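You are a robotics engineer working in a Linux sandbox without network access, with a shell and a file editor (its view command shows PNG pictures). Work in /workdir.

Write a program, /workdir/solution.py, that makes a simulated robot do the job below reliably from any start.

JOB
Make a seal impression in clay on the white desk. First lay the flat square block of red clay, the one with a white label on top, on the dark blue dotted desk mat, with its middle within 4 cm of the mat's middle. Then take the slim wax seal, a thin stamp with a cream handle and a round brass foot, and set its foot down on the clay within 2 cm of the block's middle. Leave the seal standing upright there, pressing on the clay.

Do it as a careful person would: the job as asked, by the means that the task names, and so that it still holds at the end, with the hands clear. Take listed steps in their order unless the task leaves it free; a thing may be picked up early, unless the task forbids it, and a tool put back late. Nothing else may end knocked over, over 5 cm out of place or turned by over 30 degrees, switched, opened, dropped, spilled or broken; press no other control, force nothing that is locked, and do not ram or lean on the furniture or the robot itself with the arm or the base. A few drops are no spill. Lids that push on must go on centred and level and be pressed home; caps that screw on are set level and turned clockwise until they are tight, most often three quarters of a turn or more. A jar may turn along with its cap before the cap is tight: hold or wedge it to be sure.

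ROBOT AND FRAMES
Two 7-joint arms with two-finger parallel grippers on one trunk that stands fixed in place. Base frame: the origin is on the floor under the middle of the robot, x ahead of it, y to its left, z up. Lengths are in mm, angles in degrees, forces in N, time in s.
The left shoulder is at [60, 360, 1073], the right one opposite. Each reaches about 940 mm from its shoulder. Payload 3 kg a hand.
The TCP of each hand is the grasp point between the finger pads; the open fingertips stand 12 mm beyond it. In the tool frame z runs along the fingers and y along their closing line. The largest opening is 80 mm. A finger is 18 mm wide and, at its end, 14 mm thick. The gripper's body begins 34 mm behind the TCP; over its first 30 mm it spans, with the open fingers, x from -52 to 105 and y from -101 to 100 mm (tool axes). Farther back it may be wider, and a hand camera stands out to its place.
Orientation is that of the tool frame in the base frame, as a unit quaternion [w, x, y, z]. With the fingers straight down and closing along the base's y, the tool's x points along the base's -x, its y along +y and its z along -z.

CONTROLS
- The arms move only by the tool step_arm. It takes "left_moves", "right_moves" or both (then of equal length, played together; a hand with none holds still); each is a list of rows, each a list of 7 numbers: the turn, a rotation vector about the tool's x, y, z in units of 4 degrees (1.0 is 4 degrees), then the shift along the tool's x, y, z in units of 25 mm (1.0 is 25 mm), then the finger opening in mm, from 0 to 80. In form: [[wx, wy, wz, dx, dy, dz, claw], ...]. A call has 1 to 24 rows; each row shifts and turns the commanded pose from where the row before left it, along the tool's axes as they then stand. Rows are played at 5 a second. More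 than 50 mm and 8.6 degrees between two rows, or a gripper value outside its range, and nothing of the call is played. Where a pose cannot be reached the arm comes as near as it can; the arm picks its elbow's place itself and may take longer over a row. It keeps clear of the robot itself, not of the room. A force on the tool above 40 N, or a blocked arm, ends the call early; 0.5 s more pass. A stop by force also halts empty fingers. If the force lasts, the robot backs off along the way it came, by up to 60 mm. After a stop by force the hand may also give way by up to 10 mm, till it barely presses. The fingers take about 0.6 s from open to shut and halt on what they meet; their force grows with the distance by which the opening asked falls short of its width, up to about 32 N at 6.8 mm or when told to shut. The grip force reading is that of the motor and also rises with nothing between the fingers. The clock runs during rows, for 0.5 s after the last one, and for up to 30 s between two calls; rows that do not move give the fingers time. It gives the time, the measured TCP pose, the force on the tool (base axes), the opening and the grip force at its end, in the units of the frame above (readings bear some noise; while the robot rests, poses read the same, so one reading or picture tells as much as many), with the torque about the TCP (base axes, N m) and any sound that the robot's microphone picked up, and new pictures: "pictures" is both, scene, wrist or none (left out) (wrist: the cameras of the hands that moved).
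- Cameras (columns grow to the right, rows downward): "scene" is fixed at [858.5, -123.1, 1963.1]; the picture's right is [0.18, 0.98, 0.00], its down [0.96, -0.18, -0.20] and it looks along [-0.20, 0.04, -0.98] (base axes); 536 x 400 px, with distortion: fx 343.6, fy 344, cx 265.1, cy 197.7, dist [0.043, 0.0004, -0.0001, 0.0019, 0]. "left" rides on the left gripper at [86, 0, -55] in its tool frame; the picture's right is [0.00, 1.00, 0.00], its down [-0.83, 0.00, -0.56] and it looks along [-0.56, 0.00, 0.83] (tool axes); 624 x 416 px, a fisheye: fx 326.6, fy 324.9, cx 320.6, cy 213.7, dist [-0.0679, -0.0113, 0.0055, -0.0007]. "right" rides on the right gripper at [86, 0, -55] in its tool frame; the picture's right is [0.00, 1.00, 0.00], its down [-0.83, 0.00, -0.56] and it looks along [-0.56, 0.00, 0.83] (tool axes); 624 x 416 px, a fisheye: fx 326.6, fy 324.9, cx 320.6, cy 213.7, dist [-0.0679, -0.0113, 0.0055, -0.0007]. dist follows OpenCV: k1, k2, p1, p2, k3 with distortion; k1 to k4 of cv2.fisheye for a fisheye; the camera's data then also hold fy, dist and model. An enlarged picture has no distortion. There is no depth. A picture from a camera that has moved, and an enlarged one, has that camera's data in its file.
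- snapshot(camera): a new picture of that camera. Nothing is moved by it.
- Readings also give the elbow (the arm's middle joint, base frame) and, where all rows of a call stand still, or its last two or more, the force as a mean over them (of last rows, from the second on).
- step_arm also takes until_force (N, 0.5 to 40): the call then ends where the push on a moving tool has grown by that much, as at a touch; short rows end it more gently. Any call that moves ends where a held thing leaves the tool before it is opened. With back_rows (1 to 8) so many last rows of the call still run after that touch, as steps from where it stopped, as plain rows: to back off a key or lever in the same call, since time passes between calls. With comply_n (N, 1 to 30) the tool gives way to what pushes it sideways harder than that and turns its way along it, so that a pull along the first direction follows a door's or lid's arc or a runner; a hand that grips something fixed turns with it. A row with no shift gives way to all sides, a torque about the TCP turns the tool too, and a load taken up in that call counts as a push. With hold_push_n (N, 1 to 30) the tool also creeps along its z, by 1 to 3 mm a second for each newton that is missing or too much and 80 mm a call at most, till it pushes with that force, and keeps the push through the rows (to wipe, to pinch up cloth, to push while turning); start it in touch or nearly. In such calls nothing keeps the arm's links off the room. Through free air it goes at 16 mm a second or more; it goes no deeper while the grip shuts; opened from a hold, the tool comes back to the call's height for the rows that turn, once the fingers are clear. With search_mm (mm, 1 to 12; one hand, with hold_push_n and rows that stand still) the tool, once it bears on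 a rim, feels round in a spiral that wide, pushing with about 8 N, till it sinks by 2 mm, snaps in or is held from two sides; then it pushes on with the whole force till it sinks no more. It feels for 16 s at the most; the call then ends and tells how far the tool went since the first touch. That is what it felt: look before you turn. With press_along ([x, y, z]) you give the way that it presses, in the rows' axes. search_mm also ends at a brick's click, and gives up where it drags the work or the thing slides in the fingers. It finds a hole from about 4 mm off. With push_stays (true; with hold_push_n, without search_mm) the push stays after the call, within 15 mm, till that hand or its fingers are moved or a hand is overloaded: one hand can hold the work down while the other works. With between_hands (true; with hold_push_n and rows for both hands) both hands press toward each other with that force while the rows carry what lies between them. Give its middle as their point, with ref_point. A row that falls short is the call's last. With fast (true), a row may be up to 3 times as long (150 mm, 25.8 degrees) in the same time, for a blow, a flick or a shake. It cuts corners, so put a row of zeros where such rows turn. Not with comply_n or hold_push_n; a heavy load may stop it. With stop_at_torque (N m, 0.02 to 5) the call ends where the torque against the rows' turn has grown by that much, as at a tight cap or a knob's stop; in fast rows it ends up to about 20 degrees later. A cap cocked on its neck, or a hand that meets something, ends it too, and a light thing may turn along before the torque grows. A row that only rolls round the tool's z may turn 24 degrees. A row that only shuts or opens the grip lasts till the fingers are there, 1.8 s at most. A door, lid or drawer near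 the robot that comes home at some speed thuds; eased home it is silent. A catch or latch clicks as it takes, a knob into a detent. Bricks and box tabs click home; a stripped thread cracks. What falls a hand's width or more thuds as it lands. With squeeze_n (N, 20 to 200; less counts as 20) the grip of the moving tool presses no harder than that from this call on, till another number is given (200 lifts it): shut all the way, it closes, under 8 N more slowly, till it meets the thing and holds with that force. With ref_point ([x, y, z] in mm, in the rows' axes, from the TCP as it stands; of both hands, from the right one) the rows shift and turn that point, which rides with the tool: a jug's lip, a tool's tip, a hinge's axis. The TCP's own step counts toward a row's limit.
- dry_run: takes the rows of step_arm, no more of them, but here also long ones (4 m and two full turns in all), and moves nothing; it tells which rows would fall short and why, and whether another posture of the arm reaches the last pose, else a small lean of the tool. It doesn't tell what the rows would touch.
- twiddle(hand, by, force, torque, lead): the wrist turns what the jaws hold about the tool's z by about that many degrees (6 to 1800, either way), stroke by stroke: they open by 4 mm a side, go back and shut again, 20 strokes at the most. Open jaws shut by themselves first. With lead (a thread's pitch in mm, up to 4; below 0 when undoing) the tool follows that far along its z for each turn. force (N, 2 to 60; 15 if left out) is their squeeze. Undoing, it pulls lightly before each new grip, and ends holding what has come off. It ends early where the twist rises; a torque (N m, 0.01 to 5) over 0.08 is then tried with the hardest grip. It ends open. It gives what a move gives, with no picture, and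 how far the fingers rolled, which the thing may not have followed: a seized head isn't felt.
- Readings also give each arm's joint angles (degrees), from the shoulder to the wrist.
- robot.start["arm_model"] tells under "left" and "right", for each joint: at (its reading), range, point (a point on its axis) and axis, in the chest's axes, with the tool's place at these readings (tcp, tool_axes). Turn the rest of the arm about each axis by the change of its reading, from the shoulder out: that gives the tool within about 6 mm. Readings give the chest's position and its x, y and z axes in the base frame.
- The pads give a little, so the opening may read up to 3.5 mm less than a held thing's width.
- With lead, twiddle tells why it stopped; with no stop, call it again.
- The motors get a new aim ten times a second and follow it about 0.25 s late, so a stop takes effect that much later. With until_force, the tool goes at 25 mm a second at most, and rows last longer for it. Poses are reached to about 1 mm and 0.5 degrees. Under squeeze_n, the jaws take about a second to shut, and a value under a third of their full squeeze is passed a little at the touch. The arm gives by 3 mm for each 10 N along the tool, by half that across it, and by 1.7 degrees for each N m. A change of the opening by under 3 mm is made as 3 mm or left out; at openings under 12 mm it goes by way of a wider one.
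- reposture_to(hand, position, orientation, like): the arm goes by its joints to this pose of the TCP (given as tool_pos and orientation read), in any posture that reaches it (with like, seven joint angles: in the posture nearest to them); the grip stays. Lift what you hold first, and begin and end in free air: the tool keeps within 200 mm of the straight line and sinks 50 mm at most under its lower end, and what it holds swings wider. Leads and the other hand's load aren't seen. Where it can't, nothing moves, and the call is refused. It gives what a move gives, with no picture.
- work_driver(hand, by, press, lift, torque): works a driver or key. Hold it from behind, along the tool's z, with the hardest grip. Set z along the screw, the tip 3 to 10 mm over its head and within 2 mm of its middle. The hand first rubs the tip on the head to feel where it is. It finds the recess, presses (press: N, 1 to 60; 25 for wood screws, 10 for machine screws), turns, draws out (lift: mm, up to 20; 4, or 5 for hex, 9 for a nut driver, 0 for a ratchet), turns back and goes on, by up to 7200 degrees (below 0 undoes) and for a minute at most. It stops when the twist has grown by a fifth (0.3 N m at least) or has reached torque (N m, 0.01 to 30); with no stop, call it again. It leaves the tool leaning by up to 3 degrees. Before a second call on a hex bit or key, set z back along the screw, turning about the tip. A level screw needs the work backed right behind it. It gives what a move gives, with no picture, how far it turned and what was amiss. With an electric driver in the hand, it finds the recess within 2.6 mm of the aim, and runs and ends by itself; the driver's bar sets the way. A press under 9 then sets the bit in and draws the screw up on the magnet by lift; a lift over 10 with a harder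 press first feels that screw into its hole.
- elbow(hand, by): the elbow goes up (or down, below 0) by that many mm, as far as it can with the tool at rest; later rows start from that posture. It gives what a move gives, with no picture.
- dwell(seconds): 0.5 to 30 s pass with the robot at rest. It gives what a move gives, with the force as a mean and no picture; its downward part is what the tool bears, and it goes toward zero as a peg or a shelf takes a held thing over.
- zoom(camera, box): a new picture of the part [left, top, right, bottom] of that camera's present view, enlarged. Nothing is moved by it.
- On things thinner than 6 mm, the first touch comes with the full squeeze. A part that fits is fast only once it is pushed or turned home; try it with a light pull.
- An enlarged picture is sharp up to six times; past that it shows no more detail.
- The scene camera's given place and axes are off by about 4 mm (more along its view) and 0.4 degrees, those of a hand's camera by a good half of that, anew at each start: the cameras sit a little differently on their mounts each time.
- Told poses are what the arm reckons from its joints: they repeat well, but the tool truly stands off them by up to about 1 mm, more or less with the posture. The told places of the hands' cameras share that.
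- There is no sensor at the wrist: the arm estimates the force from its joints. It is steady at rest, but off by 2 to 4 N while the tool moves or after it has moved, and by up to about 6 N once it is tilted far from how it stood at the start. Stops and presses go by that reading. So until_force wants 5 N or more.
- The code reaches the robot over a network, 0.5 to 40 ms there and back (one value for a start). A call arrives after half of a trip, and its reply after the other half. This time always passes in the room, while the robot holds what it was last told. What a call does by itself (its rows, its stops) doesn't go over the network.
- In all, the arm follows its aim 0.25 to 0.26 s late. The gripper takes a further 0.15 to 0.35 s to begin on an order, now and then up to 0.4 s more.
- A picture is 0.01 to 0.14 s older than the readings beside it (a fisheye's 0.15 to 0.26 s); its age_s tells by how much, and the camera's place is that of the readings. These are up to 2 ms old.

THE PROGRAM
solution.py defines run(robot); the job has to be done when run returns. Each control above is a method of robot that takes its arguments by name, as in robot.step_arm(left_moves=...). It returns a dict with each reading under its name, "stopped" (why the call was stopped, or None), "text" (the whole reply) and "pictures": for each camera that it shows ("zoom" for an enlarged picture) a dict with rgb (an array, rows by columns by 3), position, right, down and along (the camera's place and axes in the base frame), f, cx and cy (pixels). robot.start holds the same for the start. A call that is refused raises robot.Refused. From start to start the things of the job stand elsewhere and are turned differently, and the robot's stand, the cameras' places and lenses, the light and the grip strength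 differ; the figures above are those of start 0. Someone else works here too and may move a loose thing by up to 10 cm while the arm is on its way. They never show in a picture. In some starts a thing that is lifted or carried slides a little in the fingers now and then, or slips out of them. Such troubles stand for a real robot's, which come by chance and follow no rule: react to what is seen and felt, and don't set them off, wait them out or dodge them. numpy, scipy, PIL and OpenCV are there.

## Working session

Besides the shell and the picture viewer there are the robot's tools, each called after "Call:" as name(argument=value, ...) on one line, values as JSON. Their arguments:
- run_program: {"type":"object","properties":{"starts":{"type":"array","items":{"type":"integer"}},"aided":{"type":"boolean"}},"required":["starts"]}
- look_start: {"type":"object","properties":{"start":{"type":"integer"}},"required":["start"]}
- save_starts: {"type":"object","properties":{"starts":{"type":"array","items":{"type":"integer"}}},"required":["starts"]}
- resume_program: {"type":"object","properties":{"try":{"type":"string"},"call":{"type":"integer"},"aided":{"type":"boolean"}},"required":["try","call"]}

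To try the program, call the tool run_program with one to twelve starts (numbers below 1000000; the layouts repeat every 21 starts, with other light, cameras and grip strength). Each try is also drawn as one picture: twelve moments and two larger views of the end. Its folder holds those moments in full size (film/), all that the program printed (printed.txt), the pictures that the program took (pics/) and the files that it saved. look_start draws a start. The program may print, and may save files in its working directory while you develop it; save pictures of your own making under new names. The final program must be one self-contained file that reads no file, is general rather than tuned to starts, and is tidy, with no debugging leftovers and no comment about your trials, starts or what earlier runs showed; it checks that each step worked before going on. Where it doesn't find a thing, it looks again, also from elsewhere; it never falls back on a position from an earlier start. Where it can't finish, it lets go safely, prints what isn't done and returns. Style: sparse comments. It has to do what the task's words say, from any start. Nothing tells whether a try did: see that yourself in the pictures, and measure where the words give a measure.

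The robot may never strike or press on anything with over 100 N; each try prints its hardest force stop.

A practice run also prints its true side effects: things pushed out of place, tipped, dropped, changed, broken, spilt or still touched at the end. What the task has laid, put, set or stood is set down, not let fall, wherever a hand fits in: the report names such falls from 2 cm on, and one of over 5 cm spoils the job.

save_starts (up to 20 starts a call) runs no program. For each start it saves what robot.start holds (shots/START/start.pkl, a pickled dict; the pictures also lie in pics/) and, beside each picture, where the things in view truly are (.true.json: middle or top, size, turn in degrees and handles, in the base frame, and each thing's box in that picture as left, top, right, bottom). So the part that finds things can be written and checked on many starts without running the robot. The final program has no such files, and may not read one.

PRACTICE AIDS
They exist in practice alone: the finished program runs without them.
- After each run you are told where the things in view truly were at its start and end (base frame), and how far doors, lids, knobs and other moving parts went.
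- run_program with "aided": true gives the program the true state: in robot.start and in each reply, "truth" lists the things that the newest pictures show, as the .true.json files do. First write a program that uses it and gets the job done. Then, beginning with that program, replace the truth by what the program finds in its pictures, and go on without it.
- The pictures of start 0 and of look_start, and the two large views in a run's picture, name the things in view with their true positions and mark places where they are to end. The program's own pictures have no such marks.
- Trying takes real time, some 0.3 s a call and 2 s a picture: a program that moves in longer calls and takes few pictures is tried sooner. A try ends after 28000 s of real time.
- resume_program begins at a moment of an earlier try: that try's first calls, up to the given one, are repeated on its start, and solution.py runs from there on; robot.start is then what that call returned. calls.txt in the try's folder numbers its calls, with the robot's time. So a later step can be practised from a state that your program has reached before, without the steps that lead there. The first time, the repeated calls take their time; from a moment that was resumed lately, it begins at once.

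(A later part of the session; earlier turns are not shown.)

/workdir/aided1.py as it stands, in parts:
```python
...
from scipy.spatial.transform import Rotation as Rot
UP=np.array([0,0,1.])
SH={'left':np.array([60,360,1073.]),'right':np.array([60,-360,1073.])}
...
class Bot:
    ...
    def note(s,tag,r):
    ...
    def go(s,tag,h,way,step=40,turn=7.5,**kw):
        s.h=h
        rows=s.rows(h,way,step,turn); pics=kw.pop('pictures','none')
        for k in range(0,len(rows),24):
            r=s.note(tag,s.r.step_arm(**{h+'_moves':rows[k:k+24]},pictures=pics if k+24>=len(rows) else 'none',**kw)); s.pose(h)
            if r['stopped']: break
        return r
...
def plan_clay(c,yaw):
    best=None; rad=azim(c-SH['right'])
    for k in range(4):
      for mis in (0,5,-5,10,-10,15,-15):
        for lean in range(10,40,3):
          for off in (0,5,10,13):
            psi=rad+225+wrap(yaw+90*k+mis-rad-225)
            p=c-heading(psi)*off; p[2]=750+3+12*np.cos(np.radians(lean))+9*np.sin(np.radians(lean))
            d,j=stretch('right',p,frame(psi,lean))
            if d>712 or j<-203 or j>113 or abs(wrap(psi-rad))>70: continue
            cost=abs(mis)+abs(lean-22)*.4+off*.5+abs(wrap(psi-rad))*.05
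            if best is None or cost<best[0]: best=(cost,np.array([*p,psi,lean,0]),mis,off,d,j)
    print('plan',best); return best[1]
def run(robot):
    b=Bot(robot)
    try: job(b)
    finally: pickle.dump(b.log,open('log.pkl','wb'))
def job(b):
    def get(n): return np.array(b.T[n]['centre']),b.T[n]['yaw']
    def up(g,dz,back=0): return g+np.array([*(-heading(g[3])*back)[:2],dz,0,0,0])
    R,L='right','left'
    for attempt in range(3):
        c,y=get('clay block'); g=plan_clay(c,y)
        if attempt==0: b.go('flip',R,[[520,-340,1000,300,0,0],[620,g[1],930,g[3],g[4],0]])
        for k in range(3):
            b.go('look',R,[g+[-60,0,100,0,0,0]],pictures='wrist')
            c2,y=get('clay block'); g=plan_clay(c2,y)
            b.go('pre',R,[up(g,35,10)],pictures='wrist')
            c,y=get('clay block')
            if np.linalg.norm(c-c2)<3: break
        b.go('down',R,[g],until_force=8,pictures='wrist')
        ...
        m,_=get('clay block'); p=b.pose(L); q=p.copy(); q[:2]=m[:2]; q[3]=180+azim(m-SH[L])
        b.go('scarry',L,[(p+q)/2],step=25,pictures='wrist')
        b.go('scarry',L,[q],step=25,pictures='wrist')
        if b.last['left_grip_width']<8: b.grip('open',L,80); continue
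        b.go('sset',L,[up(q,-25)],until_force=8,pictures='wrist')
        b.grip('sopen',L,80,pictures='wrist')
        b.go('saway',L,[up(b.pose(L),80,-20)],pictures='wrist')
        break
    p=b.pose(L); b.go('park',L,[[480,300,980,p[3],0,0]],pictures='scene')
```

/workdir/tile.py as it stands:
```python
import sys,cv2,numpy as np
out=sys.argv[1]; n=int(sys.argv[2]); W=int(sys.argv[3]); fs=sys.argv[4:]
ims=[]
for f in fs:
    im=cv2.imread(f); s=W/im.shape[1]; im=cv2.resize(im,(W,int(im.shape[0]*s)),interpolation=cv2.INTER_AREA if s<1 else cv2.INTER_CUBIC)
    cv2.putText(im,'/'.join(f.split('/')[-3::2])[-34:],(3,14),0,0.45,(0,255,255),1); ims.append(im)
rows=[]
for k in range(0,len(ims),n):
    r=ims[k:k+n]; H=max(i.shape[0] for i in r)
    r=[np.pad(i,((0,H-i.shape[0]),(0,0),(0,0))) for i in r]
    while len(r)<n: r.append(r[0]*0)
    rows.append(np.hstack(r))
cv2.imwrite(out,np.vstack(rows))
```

```bash
cd /workdir; cut -c1-230 runs/004_start18/printed.txt | head -14; echo; cut -c1-230 runs/004_start0/printed.txt | head -16;  python3 tile.py view/a.png 4 420 runs/004_start18/pics/0*_right.png runs/004_start18/pics/0[1-9]*_left.png
```

```text
start 0.0 right [310.5, -696.8, 973.8] F [0.0, 0.0, 0.0] w 80.0 0.0 J [-54.8, -13.6, 1.5, 149.6, 0.5, 44.0, -53.7] None clay[927.0, -422.0, 758.0]y-51.0t0 wax [833.0, 312.0, 790.0]y-19.0t0 dott[633.0, -75.0, 751.0]y180.0t0 []
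plan (np.float64(19.595484342233284), array([ 917.96944118, -412.6485826 ,  767.99996133,  314.        ,
         37.        ,    0.        ]), 5, 13, np.float64(711.9146301830345), np.float64(-119.0637207445776))
flip 5.0 right [620.3, -412.4, 928.8] F [0.1, 2.2, 2.0] w 80.0 0.1 J [-17.5, 10.2, 13.0, 133.5, -76.5, 26.0, -71.1] None clay[927.0, -422.0, 758.0]y-51.0t0 wax [833.0, 312.0, 790.0]y-19.0t0 dott[633.0, -75.0, 751.0]y180.0t0 []
look 6.9 right [857.8, -413.1, 867.7] F [-1.1, 1.8, 1.1] w 80.0 0.1 J [-12.8, 52.1, 16.0, 77.8, -65.0, 39.7, -91.4] None clay[927.0, -422.0, 758.0]y-51.0t0 wax [833.0, 312.0, 790.0]y-19.0t0 dott[633.0, -75.0, 751.0]y180.0t0 []
plan (np.float64(19.595484342233284), array([ 917.96944118, -412.6485826 ,  767.99996133,  314.        ,
         37.        ,    0.        ]), 5, 13, np.float64(711.9146301830345), np.float64(-119.0637207445776))
pre 8.2 right [911.3, -405.5, 803.2] F [0.8, 1.4, 0.4] w 80.0 0.1 J [-8.2, 72.2, 15.7, 51.2, -61.9, 42.6, -98.9] None clay[927.0, -422.0, 758.0]y-51.0t0 wax [833.0, 312.0, 790.0]y-19.0t0 dott[633.0, -75.0, 751.0]y180.0t0 []
down 10.2 right [918.1, -412.1, 769.0] F [1.2, 2.8, 1.9] w 80.0 0.1 J [-6.7, 81.5, 15.5, 39.2, -60.1, 43.5, -102.2] None clay[927.0, -422.0, 758.0]y-51.0t0 wax [833.0, 312.0, 790.0]y-19.0t0 dott[633.0, -75.0, 751.0]y180.0t0 []
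shut 12.4 right [918.2, -411.9, 768.8] F [1.4, 2.6, 1.7] w 55.9 24.8 J [-6.7, 81.5, 15.5, 39.3, -60.1, 43.5, -102.2] None clay[928.0, -423.0, 758.0]y-48.0t0 wax [833.0, 312.0, 790.0]y-19.0t0 dott[633.0, -75.0, 751.0]y180.0t0 []
lift 13.7 right [902.6, -413.1, 809.4] F [0.5, 1.1, 0.2] w 55.9 24.9 J [-9.0, 68.6, 14.5, 56.6, -62.1, 41.1, -96.8] None clay[912.0, -424.0, 799.0]y-48.0t0 wax [833.0, 312.0, 790.0]y-19.0t0 dott[633.0, -75.0, 751.0]y180.0t0 []
carry 16.0 right [763.6, -239.2, 808.9] F [1.9, 0.1, 0.3] w 55.9 25.0 J [2.5, 46.4, 13.6, 94.3, -72.5, 42.4, -66.1] None clay[773.0, -250.0, 798.0]y-48.0t0 wax [833.0, 312.0, 790.0]y-19.0t0 dott[633.0, -75.0, 751.0]y180.0t0 []
carry 18.4 right [622.5, -64.1, 810.1] F [0.5, 1.5, -0.4] w 55.9 24.8 J [15.7, 40.0, 21.0, 106.0, -70.0, 53.7, -49.4] None clay[632.0, -75.0, 799.0]y-48.0t0 wax [833.0, 312.0, 790.0]y-19.0t0 dott[633.0, -75.0, 751.0]y180.0t0 []
set 20.8 right [623.8, -63.9, 771.6] F [-0.6, 1.3, 3.0] w 55.9 24.6 J [17.1, 44.8, 19.1, 103.7, -72.9, 51.9, -46.2] stopped in row 2 (right hand): the force on the tool changed by as much as was asked; the commanded pose now lies 

start 0.0 right [342.9, -669.6, 987.3] F [0.0, 0.0, 0.0] w 80.0 0.1 J [-45.0, -15.2, -2.6, 148.8, -1.0, 46.4, -46.7] None clay[871.0, -327.0, 758.0]y29.0t0 wax [895.0, 421.0, 790.0]y57.0t0 dott[633.0, -25.0, 751.0]y180.0t0 []
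plan (np.float64(3.166505440053214), array([ 871.       , -327.       ,  767.4976656,  299.       ,
         22.       ,    0.       ]), 0, 0, np.float64(703.8427527829676), np.float64(-107.11519641614349))
flip 4.8 right [620.6, -326.2, 930.1] F [-2.5, -1.4, 0.3] w 80.0 0.0 J [-2.9, 11.7, 9.6, 128.3, -38.2, 37.7, -82.7] None clay[871.0, -327.0, 758.0]y29.0t0 wax [895.0, 421.0, 790.0]y57.0t0 dott[633.0, -25.0, 751.0]y180.0t0 []
look 6.5 right [811.1, -327.8, 867.0] F [-1.8, 0.0, 0.2] w 80.0 0.1 J [-1.8, 47.1, 10.0, 81.2, -37.3, 49.2, -90.0] None clay[871.0, -327.0, 758.0]y29.0t0 wax [895.0, 421.0, 790.0]y57.0t0 dott[633.0, -25.0, 751.0]y180.0t0 []
plan (np.float64(3.166505440053214), array([ 871.       , -327.       ,  767.4976656,  299.       ,
         22.       ,    0.       ]), 0, 0, np.float64(703.8427527829676), np.float64(-107.11519641614349))
pre 7.6 right [865.9, -318.2, 803.4] F [-0.6, -0.3, 0.5] w 80.0 0.0 J [1.3, 66.7, 9.2, 55.3, -35.9, 54.2, -94.4] None clay[923.0, -360.0, 758.0]y28.0t0 wax [895.0, 421.0, 790.0]y57.0t0 dott[633.0, -25.0, 751.0]y180.0t0 []
look 8.8 right [810.0, -326.9, 865.8] F [0.4, -0.5, -1.2] w 80.0 0.0 J [-1.6, 46.7, 9.6, 82.2, -37.6, 48.1, -89.9] None clay[941.0, -371.0, 758.0]y28.0t0 wax [895.0, 421.0, 790.0]y57.0t0 dott[633.0, -25.0, 751.0]y180.0t0 []
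plan (np.float64(24.18576735678075), array([ 936.12814968, -372.12475527,  767.99996133,  373.        ,
         37.        ,    0.        ]), -15, 5, np.float64(709.7733762786318), np.float64(-202.83760498276274))
pre 11.6 right [926.9, -374.9, 804.2] F [-1.1, 0.0, -0.4] w 80.0 0.0 J [-23.0, 78.6, 37.0, 55.5, -44.4, 20.7, -179.7] None clay[941.0, -371.0, 758.0]y28.0t0 wax [895.0, 421.0, 790.0]y57.0t0 dott[633.0, -25.0, 751.0]y180.0t0 []
down 13.6 right [936.0, -371.7, 767.3] F [-0.8, 0.9, 1.8] w 80.0 0.0 J [-18.8, 87.9, 38.9, 42.4, -41.8, 23.2, -186.1] None clay[941.0, -371.0, 758.0]y28.0t0 wax [895.0, 421.0, 790.0]y57.0t0 dott[633.0, -25.0, 751.0]y180.0t0 []
shut 15.3 right [936.4, -371.5, 767.8] F [-0.6, -0.1, 1.6] w 55.4 23.4 J [-18.8, 87.8, 38.9, 42.4, -41.8, 23.1, -186.2] None clay[945.0, -369.0, 758.0]y13.0t0 wax [895.0, 421.0, 790.0]y57.0t0 dott[633.0, -25.0, 751.0]y180.0t0 []
lift 16.6 right [921.1, -372.8, 809.5] F [-0.9, 0.1, -0.5] w 55.4 23.7 J [-24.0, 76.4, 36.6, 59.0, -44.5, 19.7, -178.6] None clay[930.0, -370.0, 800.0]y13.0t0 wax [895.0, 421.0, 790.0]y57.0t0 dott[633.0, -25.0, 751.0]y180.0t0 []
carry 19.1 right [771.7, -201.1, 809.0] F [0.5, -1.3, -0.4] w 55.4 24.6 J [7.7, 48.4, -3.0, 98.1, -61.3, -6.6, -123.4] None clay[781.0, -198.0, 799.0]y13.0t1 wax [895.0, 421.0, 790.0]y57.0t0 dott[633.0, -25.0, 751.0]y180.0t0 []
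```

View /workdir/view/a.png

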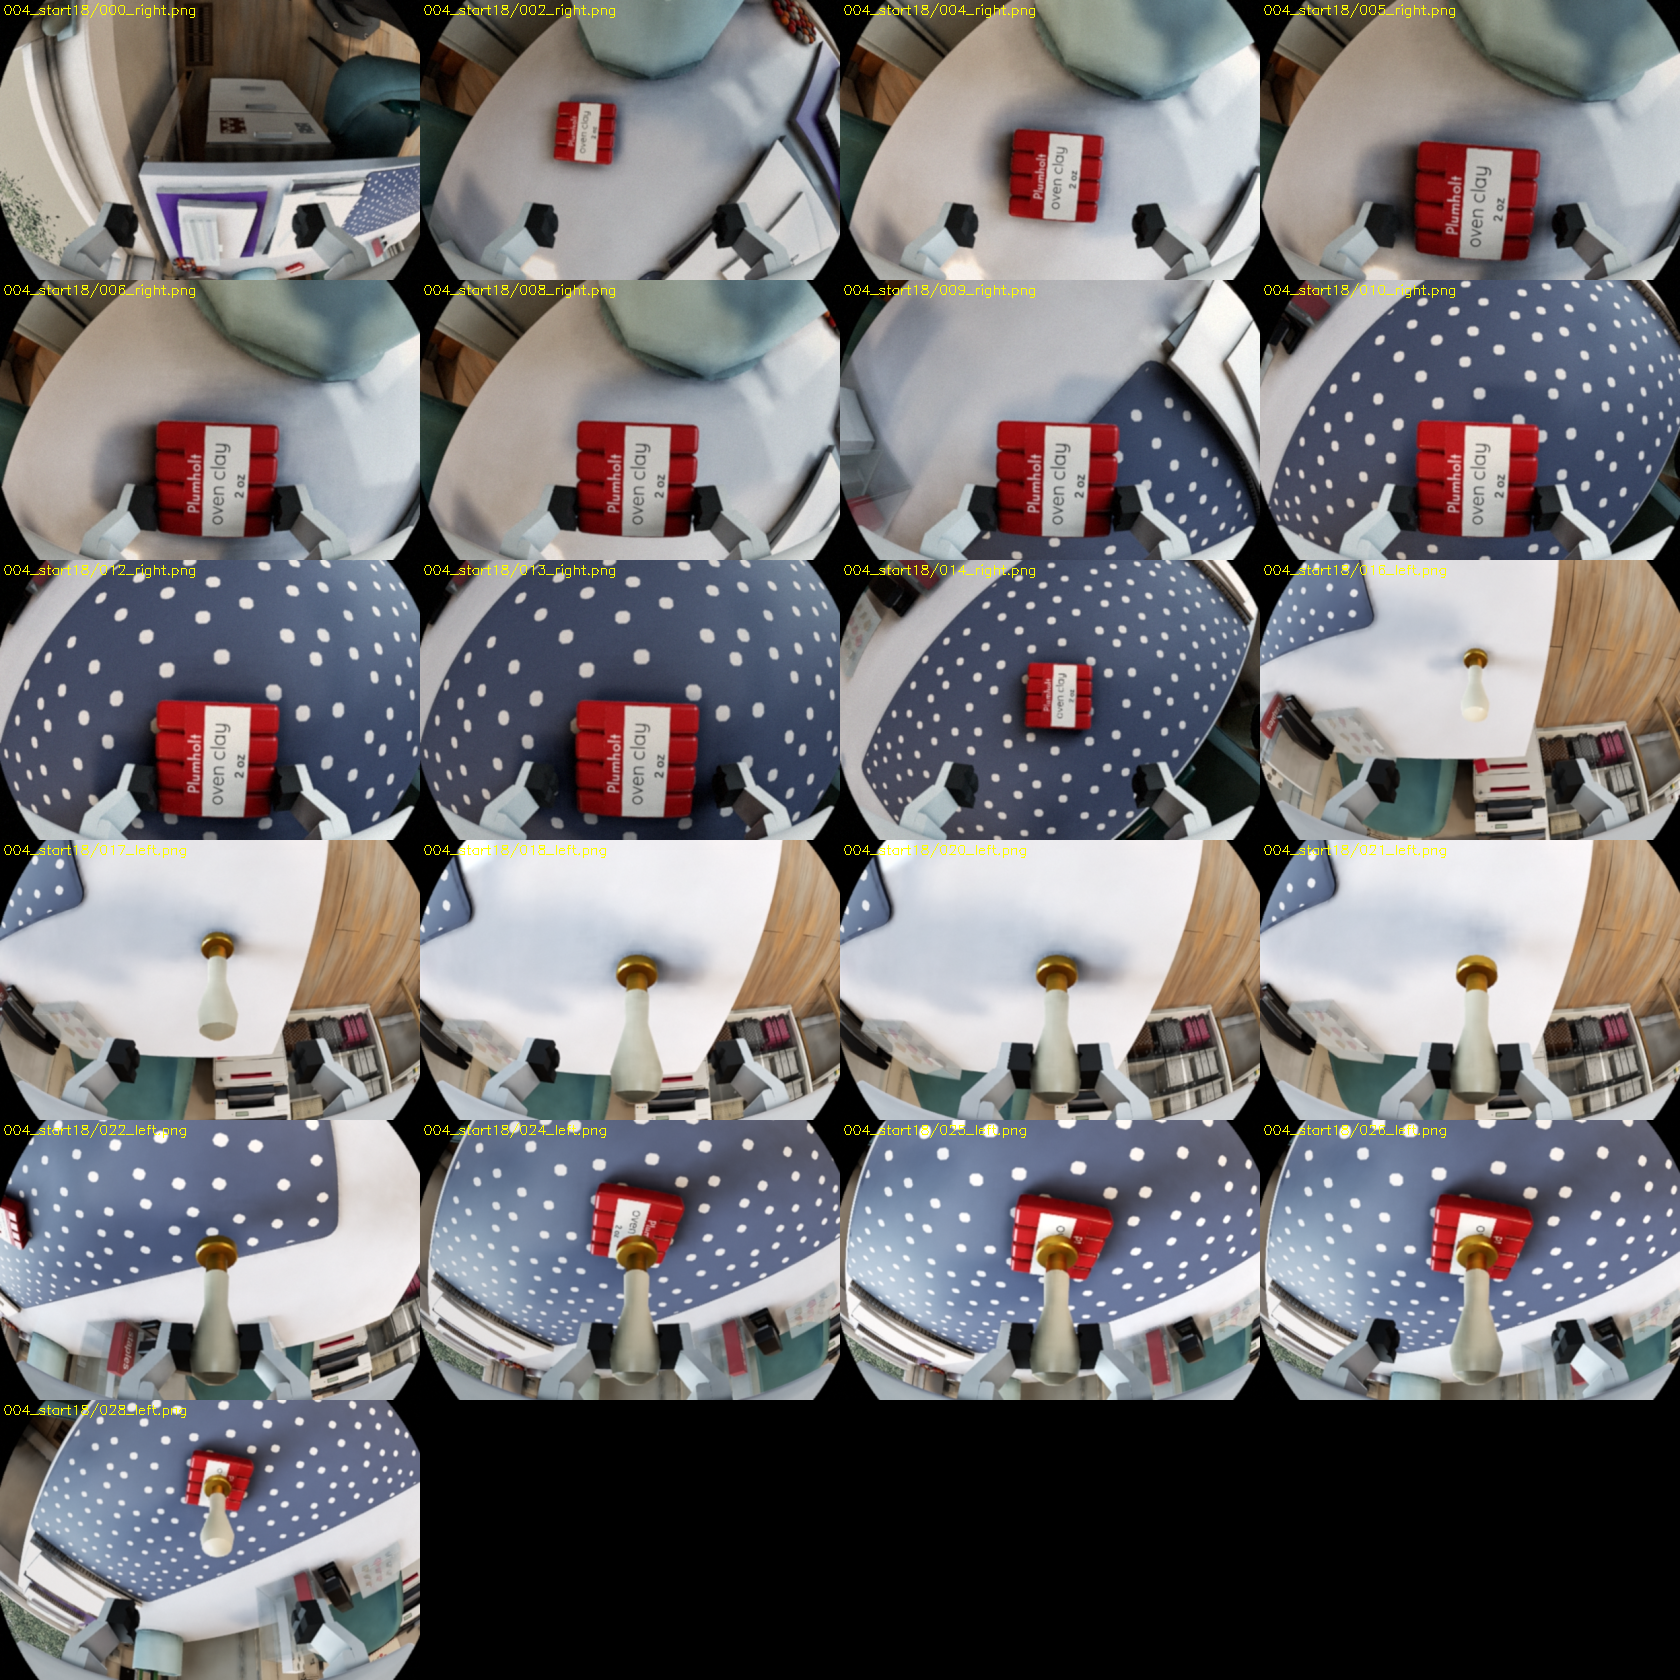

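View /workdir/runs/004_start18/film.png

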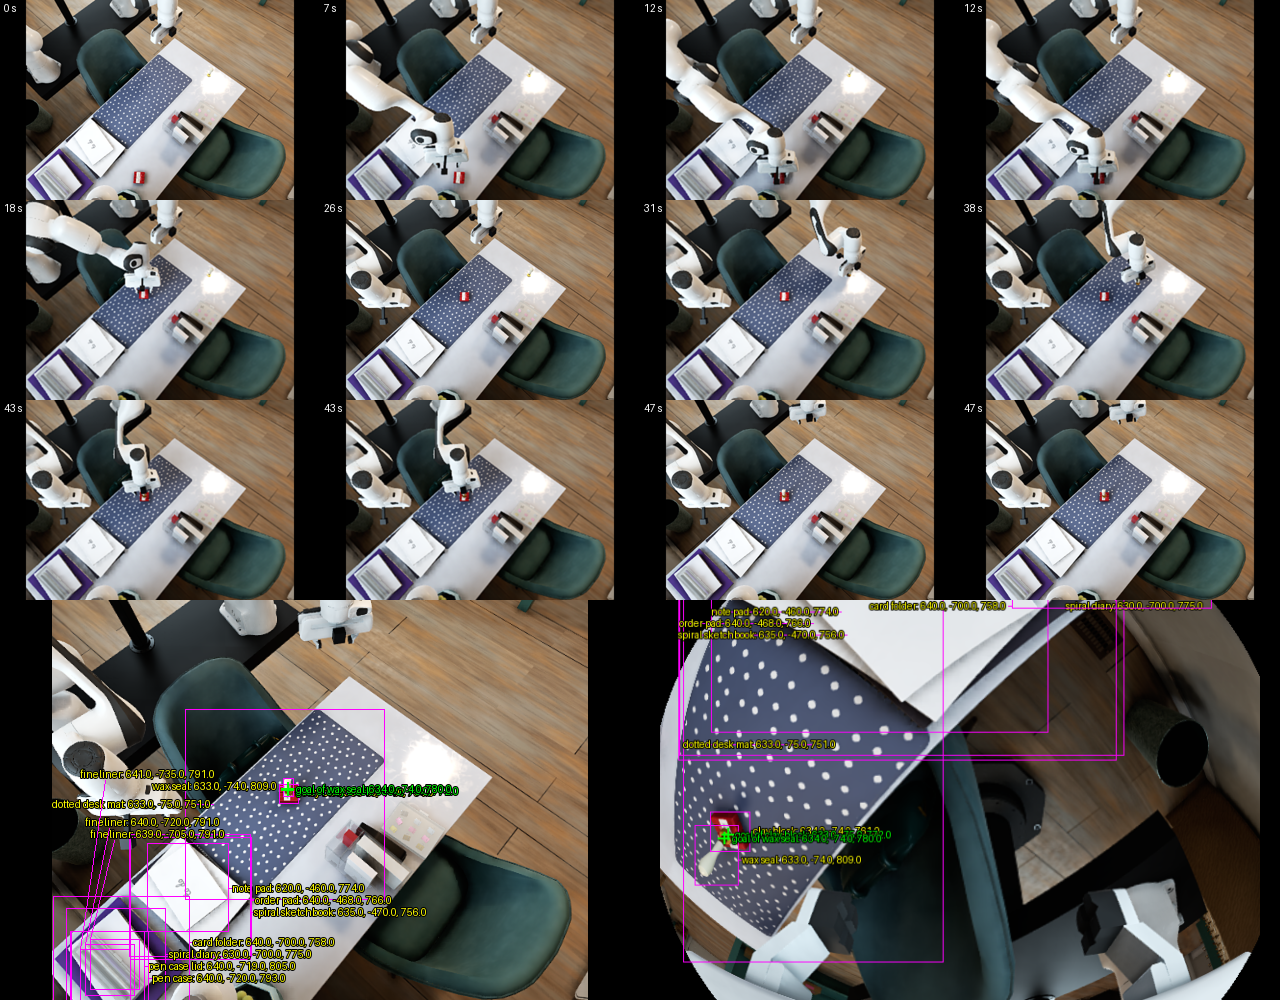

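```bash
cd /workdir; python3 - <<'E'
s=open('aided1.py').read()
s=s.replace("UP=np.array","""_F=[]
def print(*a): _F.append(' '.join(str(x) for x in a))
def project(p,P):
    d=np.asarray(P,float)-p['position']; z=d@p['along']
    return np.array([p['f']*(d@p['right'])/z+p['cx'],p['f']*(d@p['down'])/z+p['cy']])
def zoom(b,tag,P,half):
    p=b.r.start['pictures']['scene']; u,v=project(p,P); h=half*p['f']/((np.asarray(P)-p['position'])@p['along'])
    try: b.note(tag,b.r.zoom(camera='scene',box=[int(max(u-h*1.34,0)),int(max(v-h,0)),int(min(u+h*1.34,536)),int(min(v+h,400))]))
    except Exception as e: print('zoomfail',e)
UP=np.array""",1)
s=s.replace("finally: pickle.dump(b.log,open('log.pkl','wb'))","""finally:
        pickle.dump(b.log,open('log.pkl','wb')); open('log.txt','w').write('\\n'.join(_F))""")
s=s.replace("    R,L='right','left'\n","    R,L='right','left'\n    zoom(b,'zseal',get('wax seal')[0],90); zoom(b,'zleft',get('dotted desk mat')[0]+[100,380,0],300)\n")
s=s.replace("b.go('park',L,[[480,300,980,p[3],0,0]],pictures='scene')","b.go('park',L,[[480,300,980,p[3],0,0]],pictures='scene'); zoom(b,'zend',get('clay block')[0],90)")
s=s.replace("print('plan',best); return best[1]","print('plan',best and [np.round(x,1).tolist() for x in best]); return best[1]")
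s=s.replace("for mis in (0,5,-5,10,-10,15,-15)","for mis in (0,5,-5,10,-10,15,-15,20,-20)").replace("range(10,40,3)","range(10,44,3)")
open('aided1.py','w').write(s)
E
cp aided1.py solution.py
```

```text
(no output)
```

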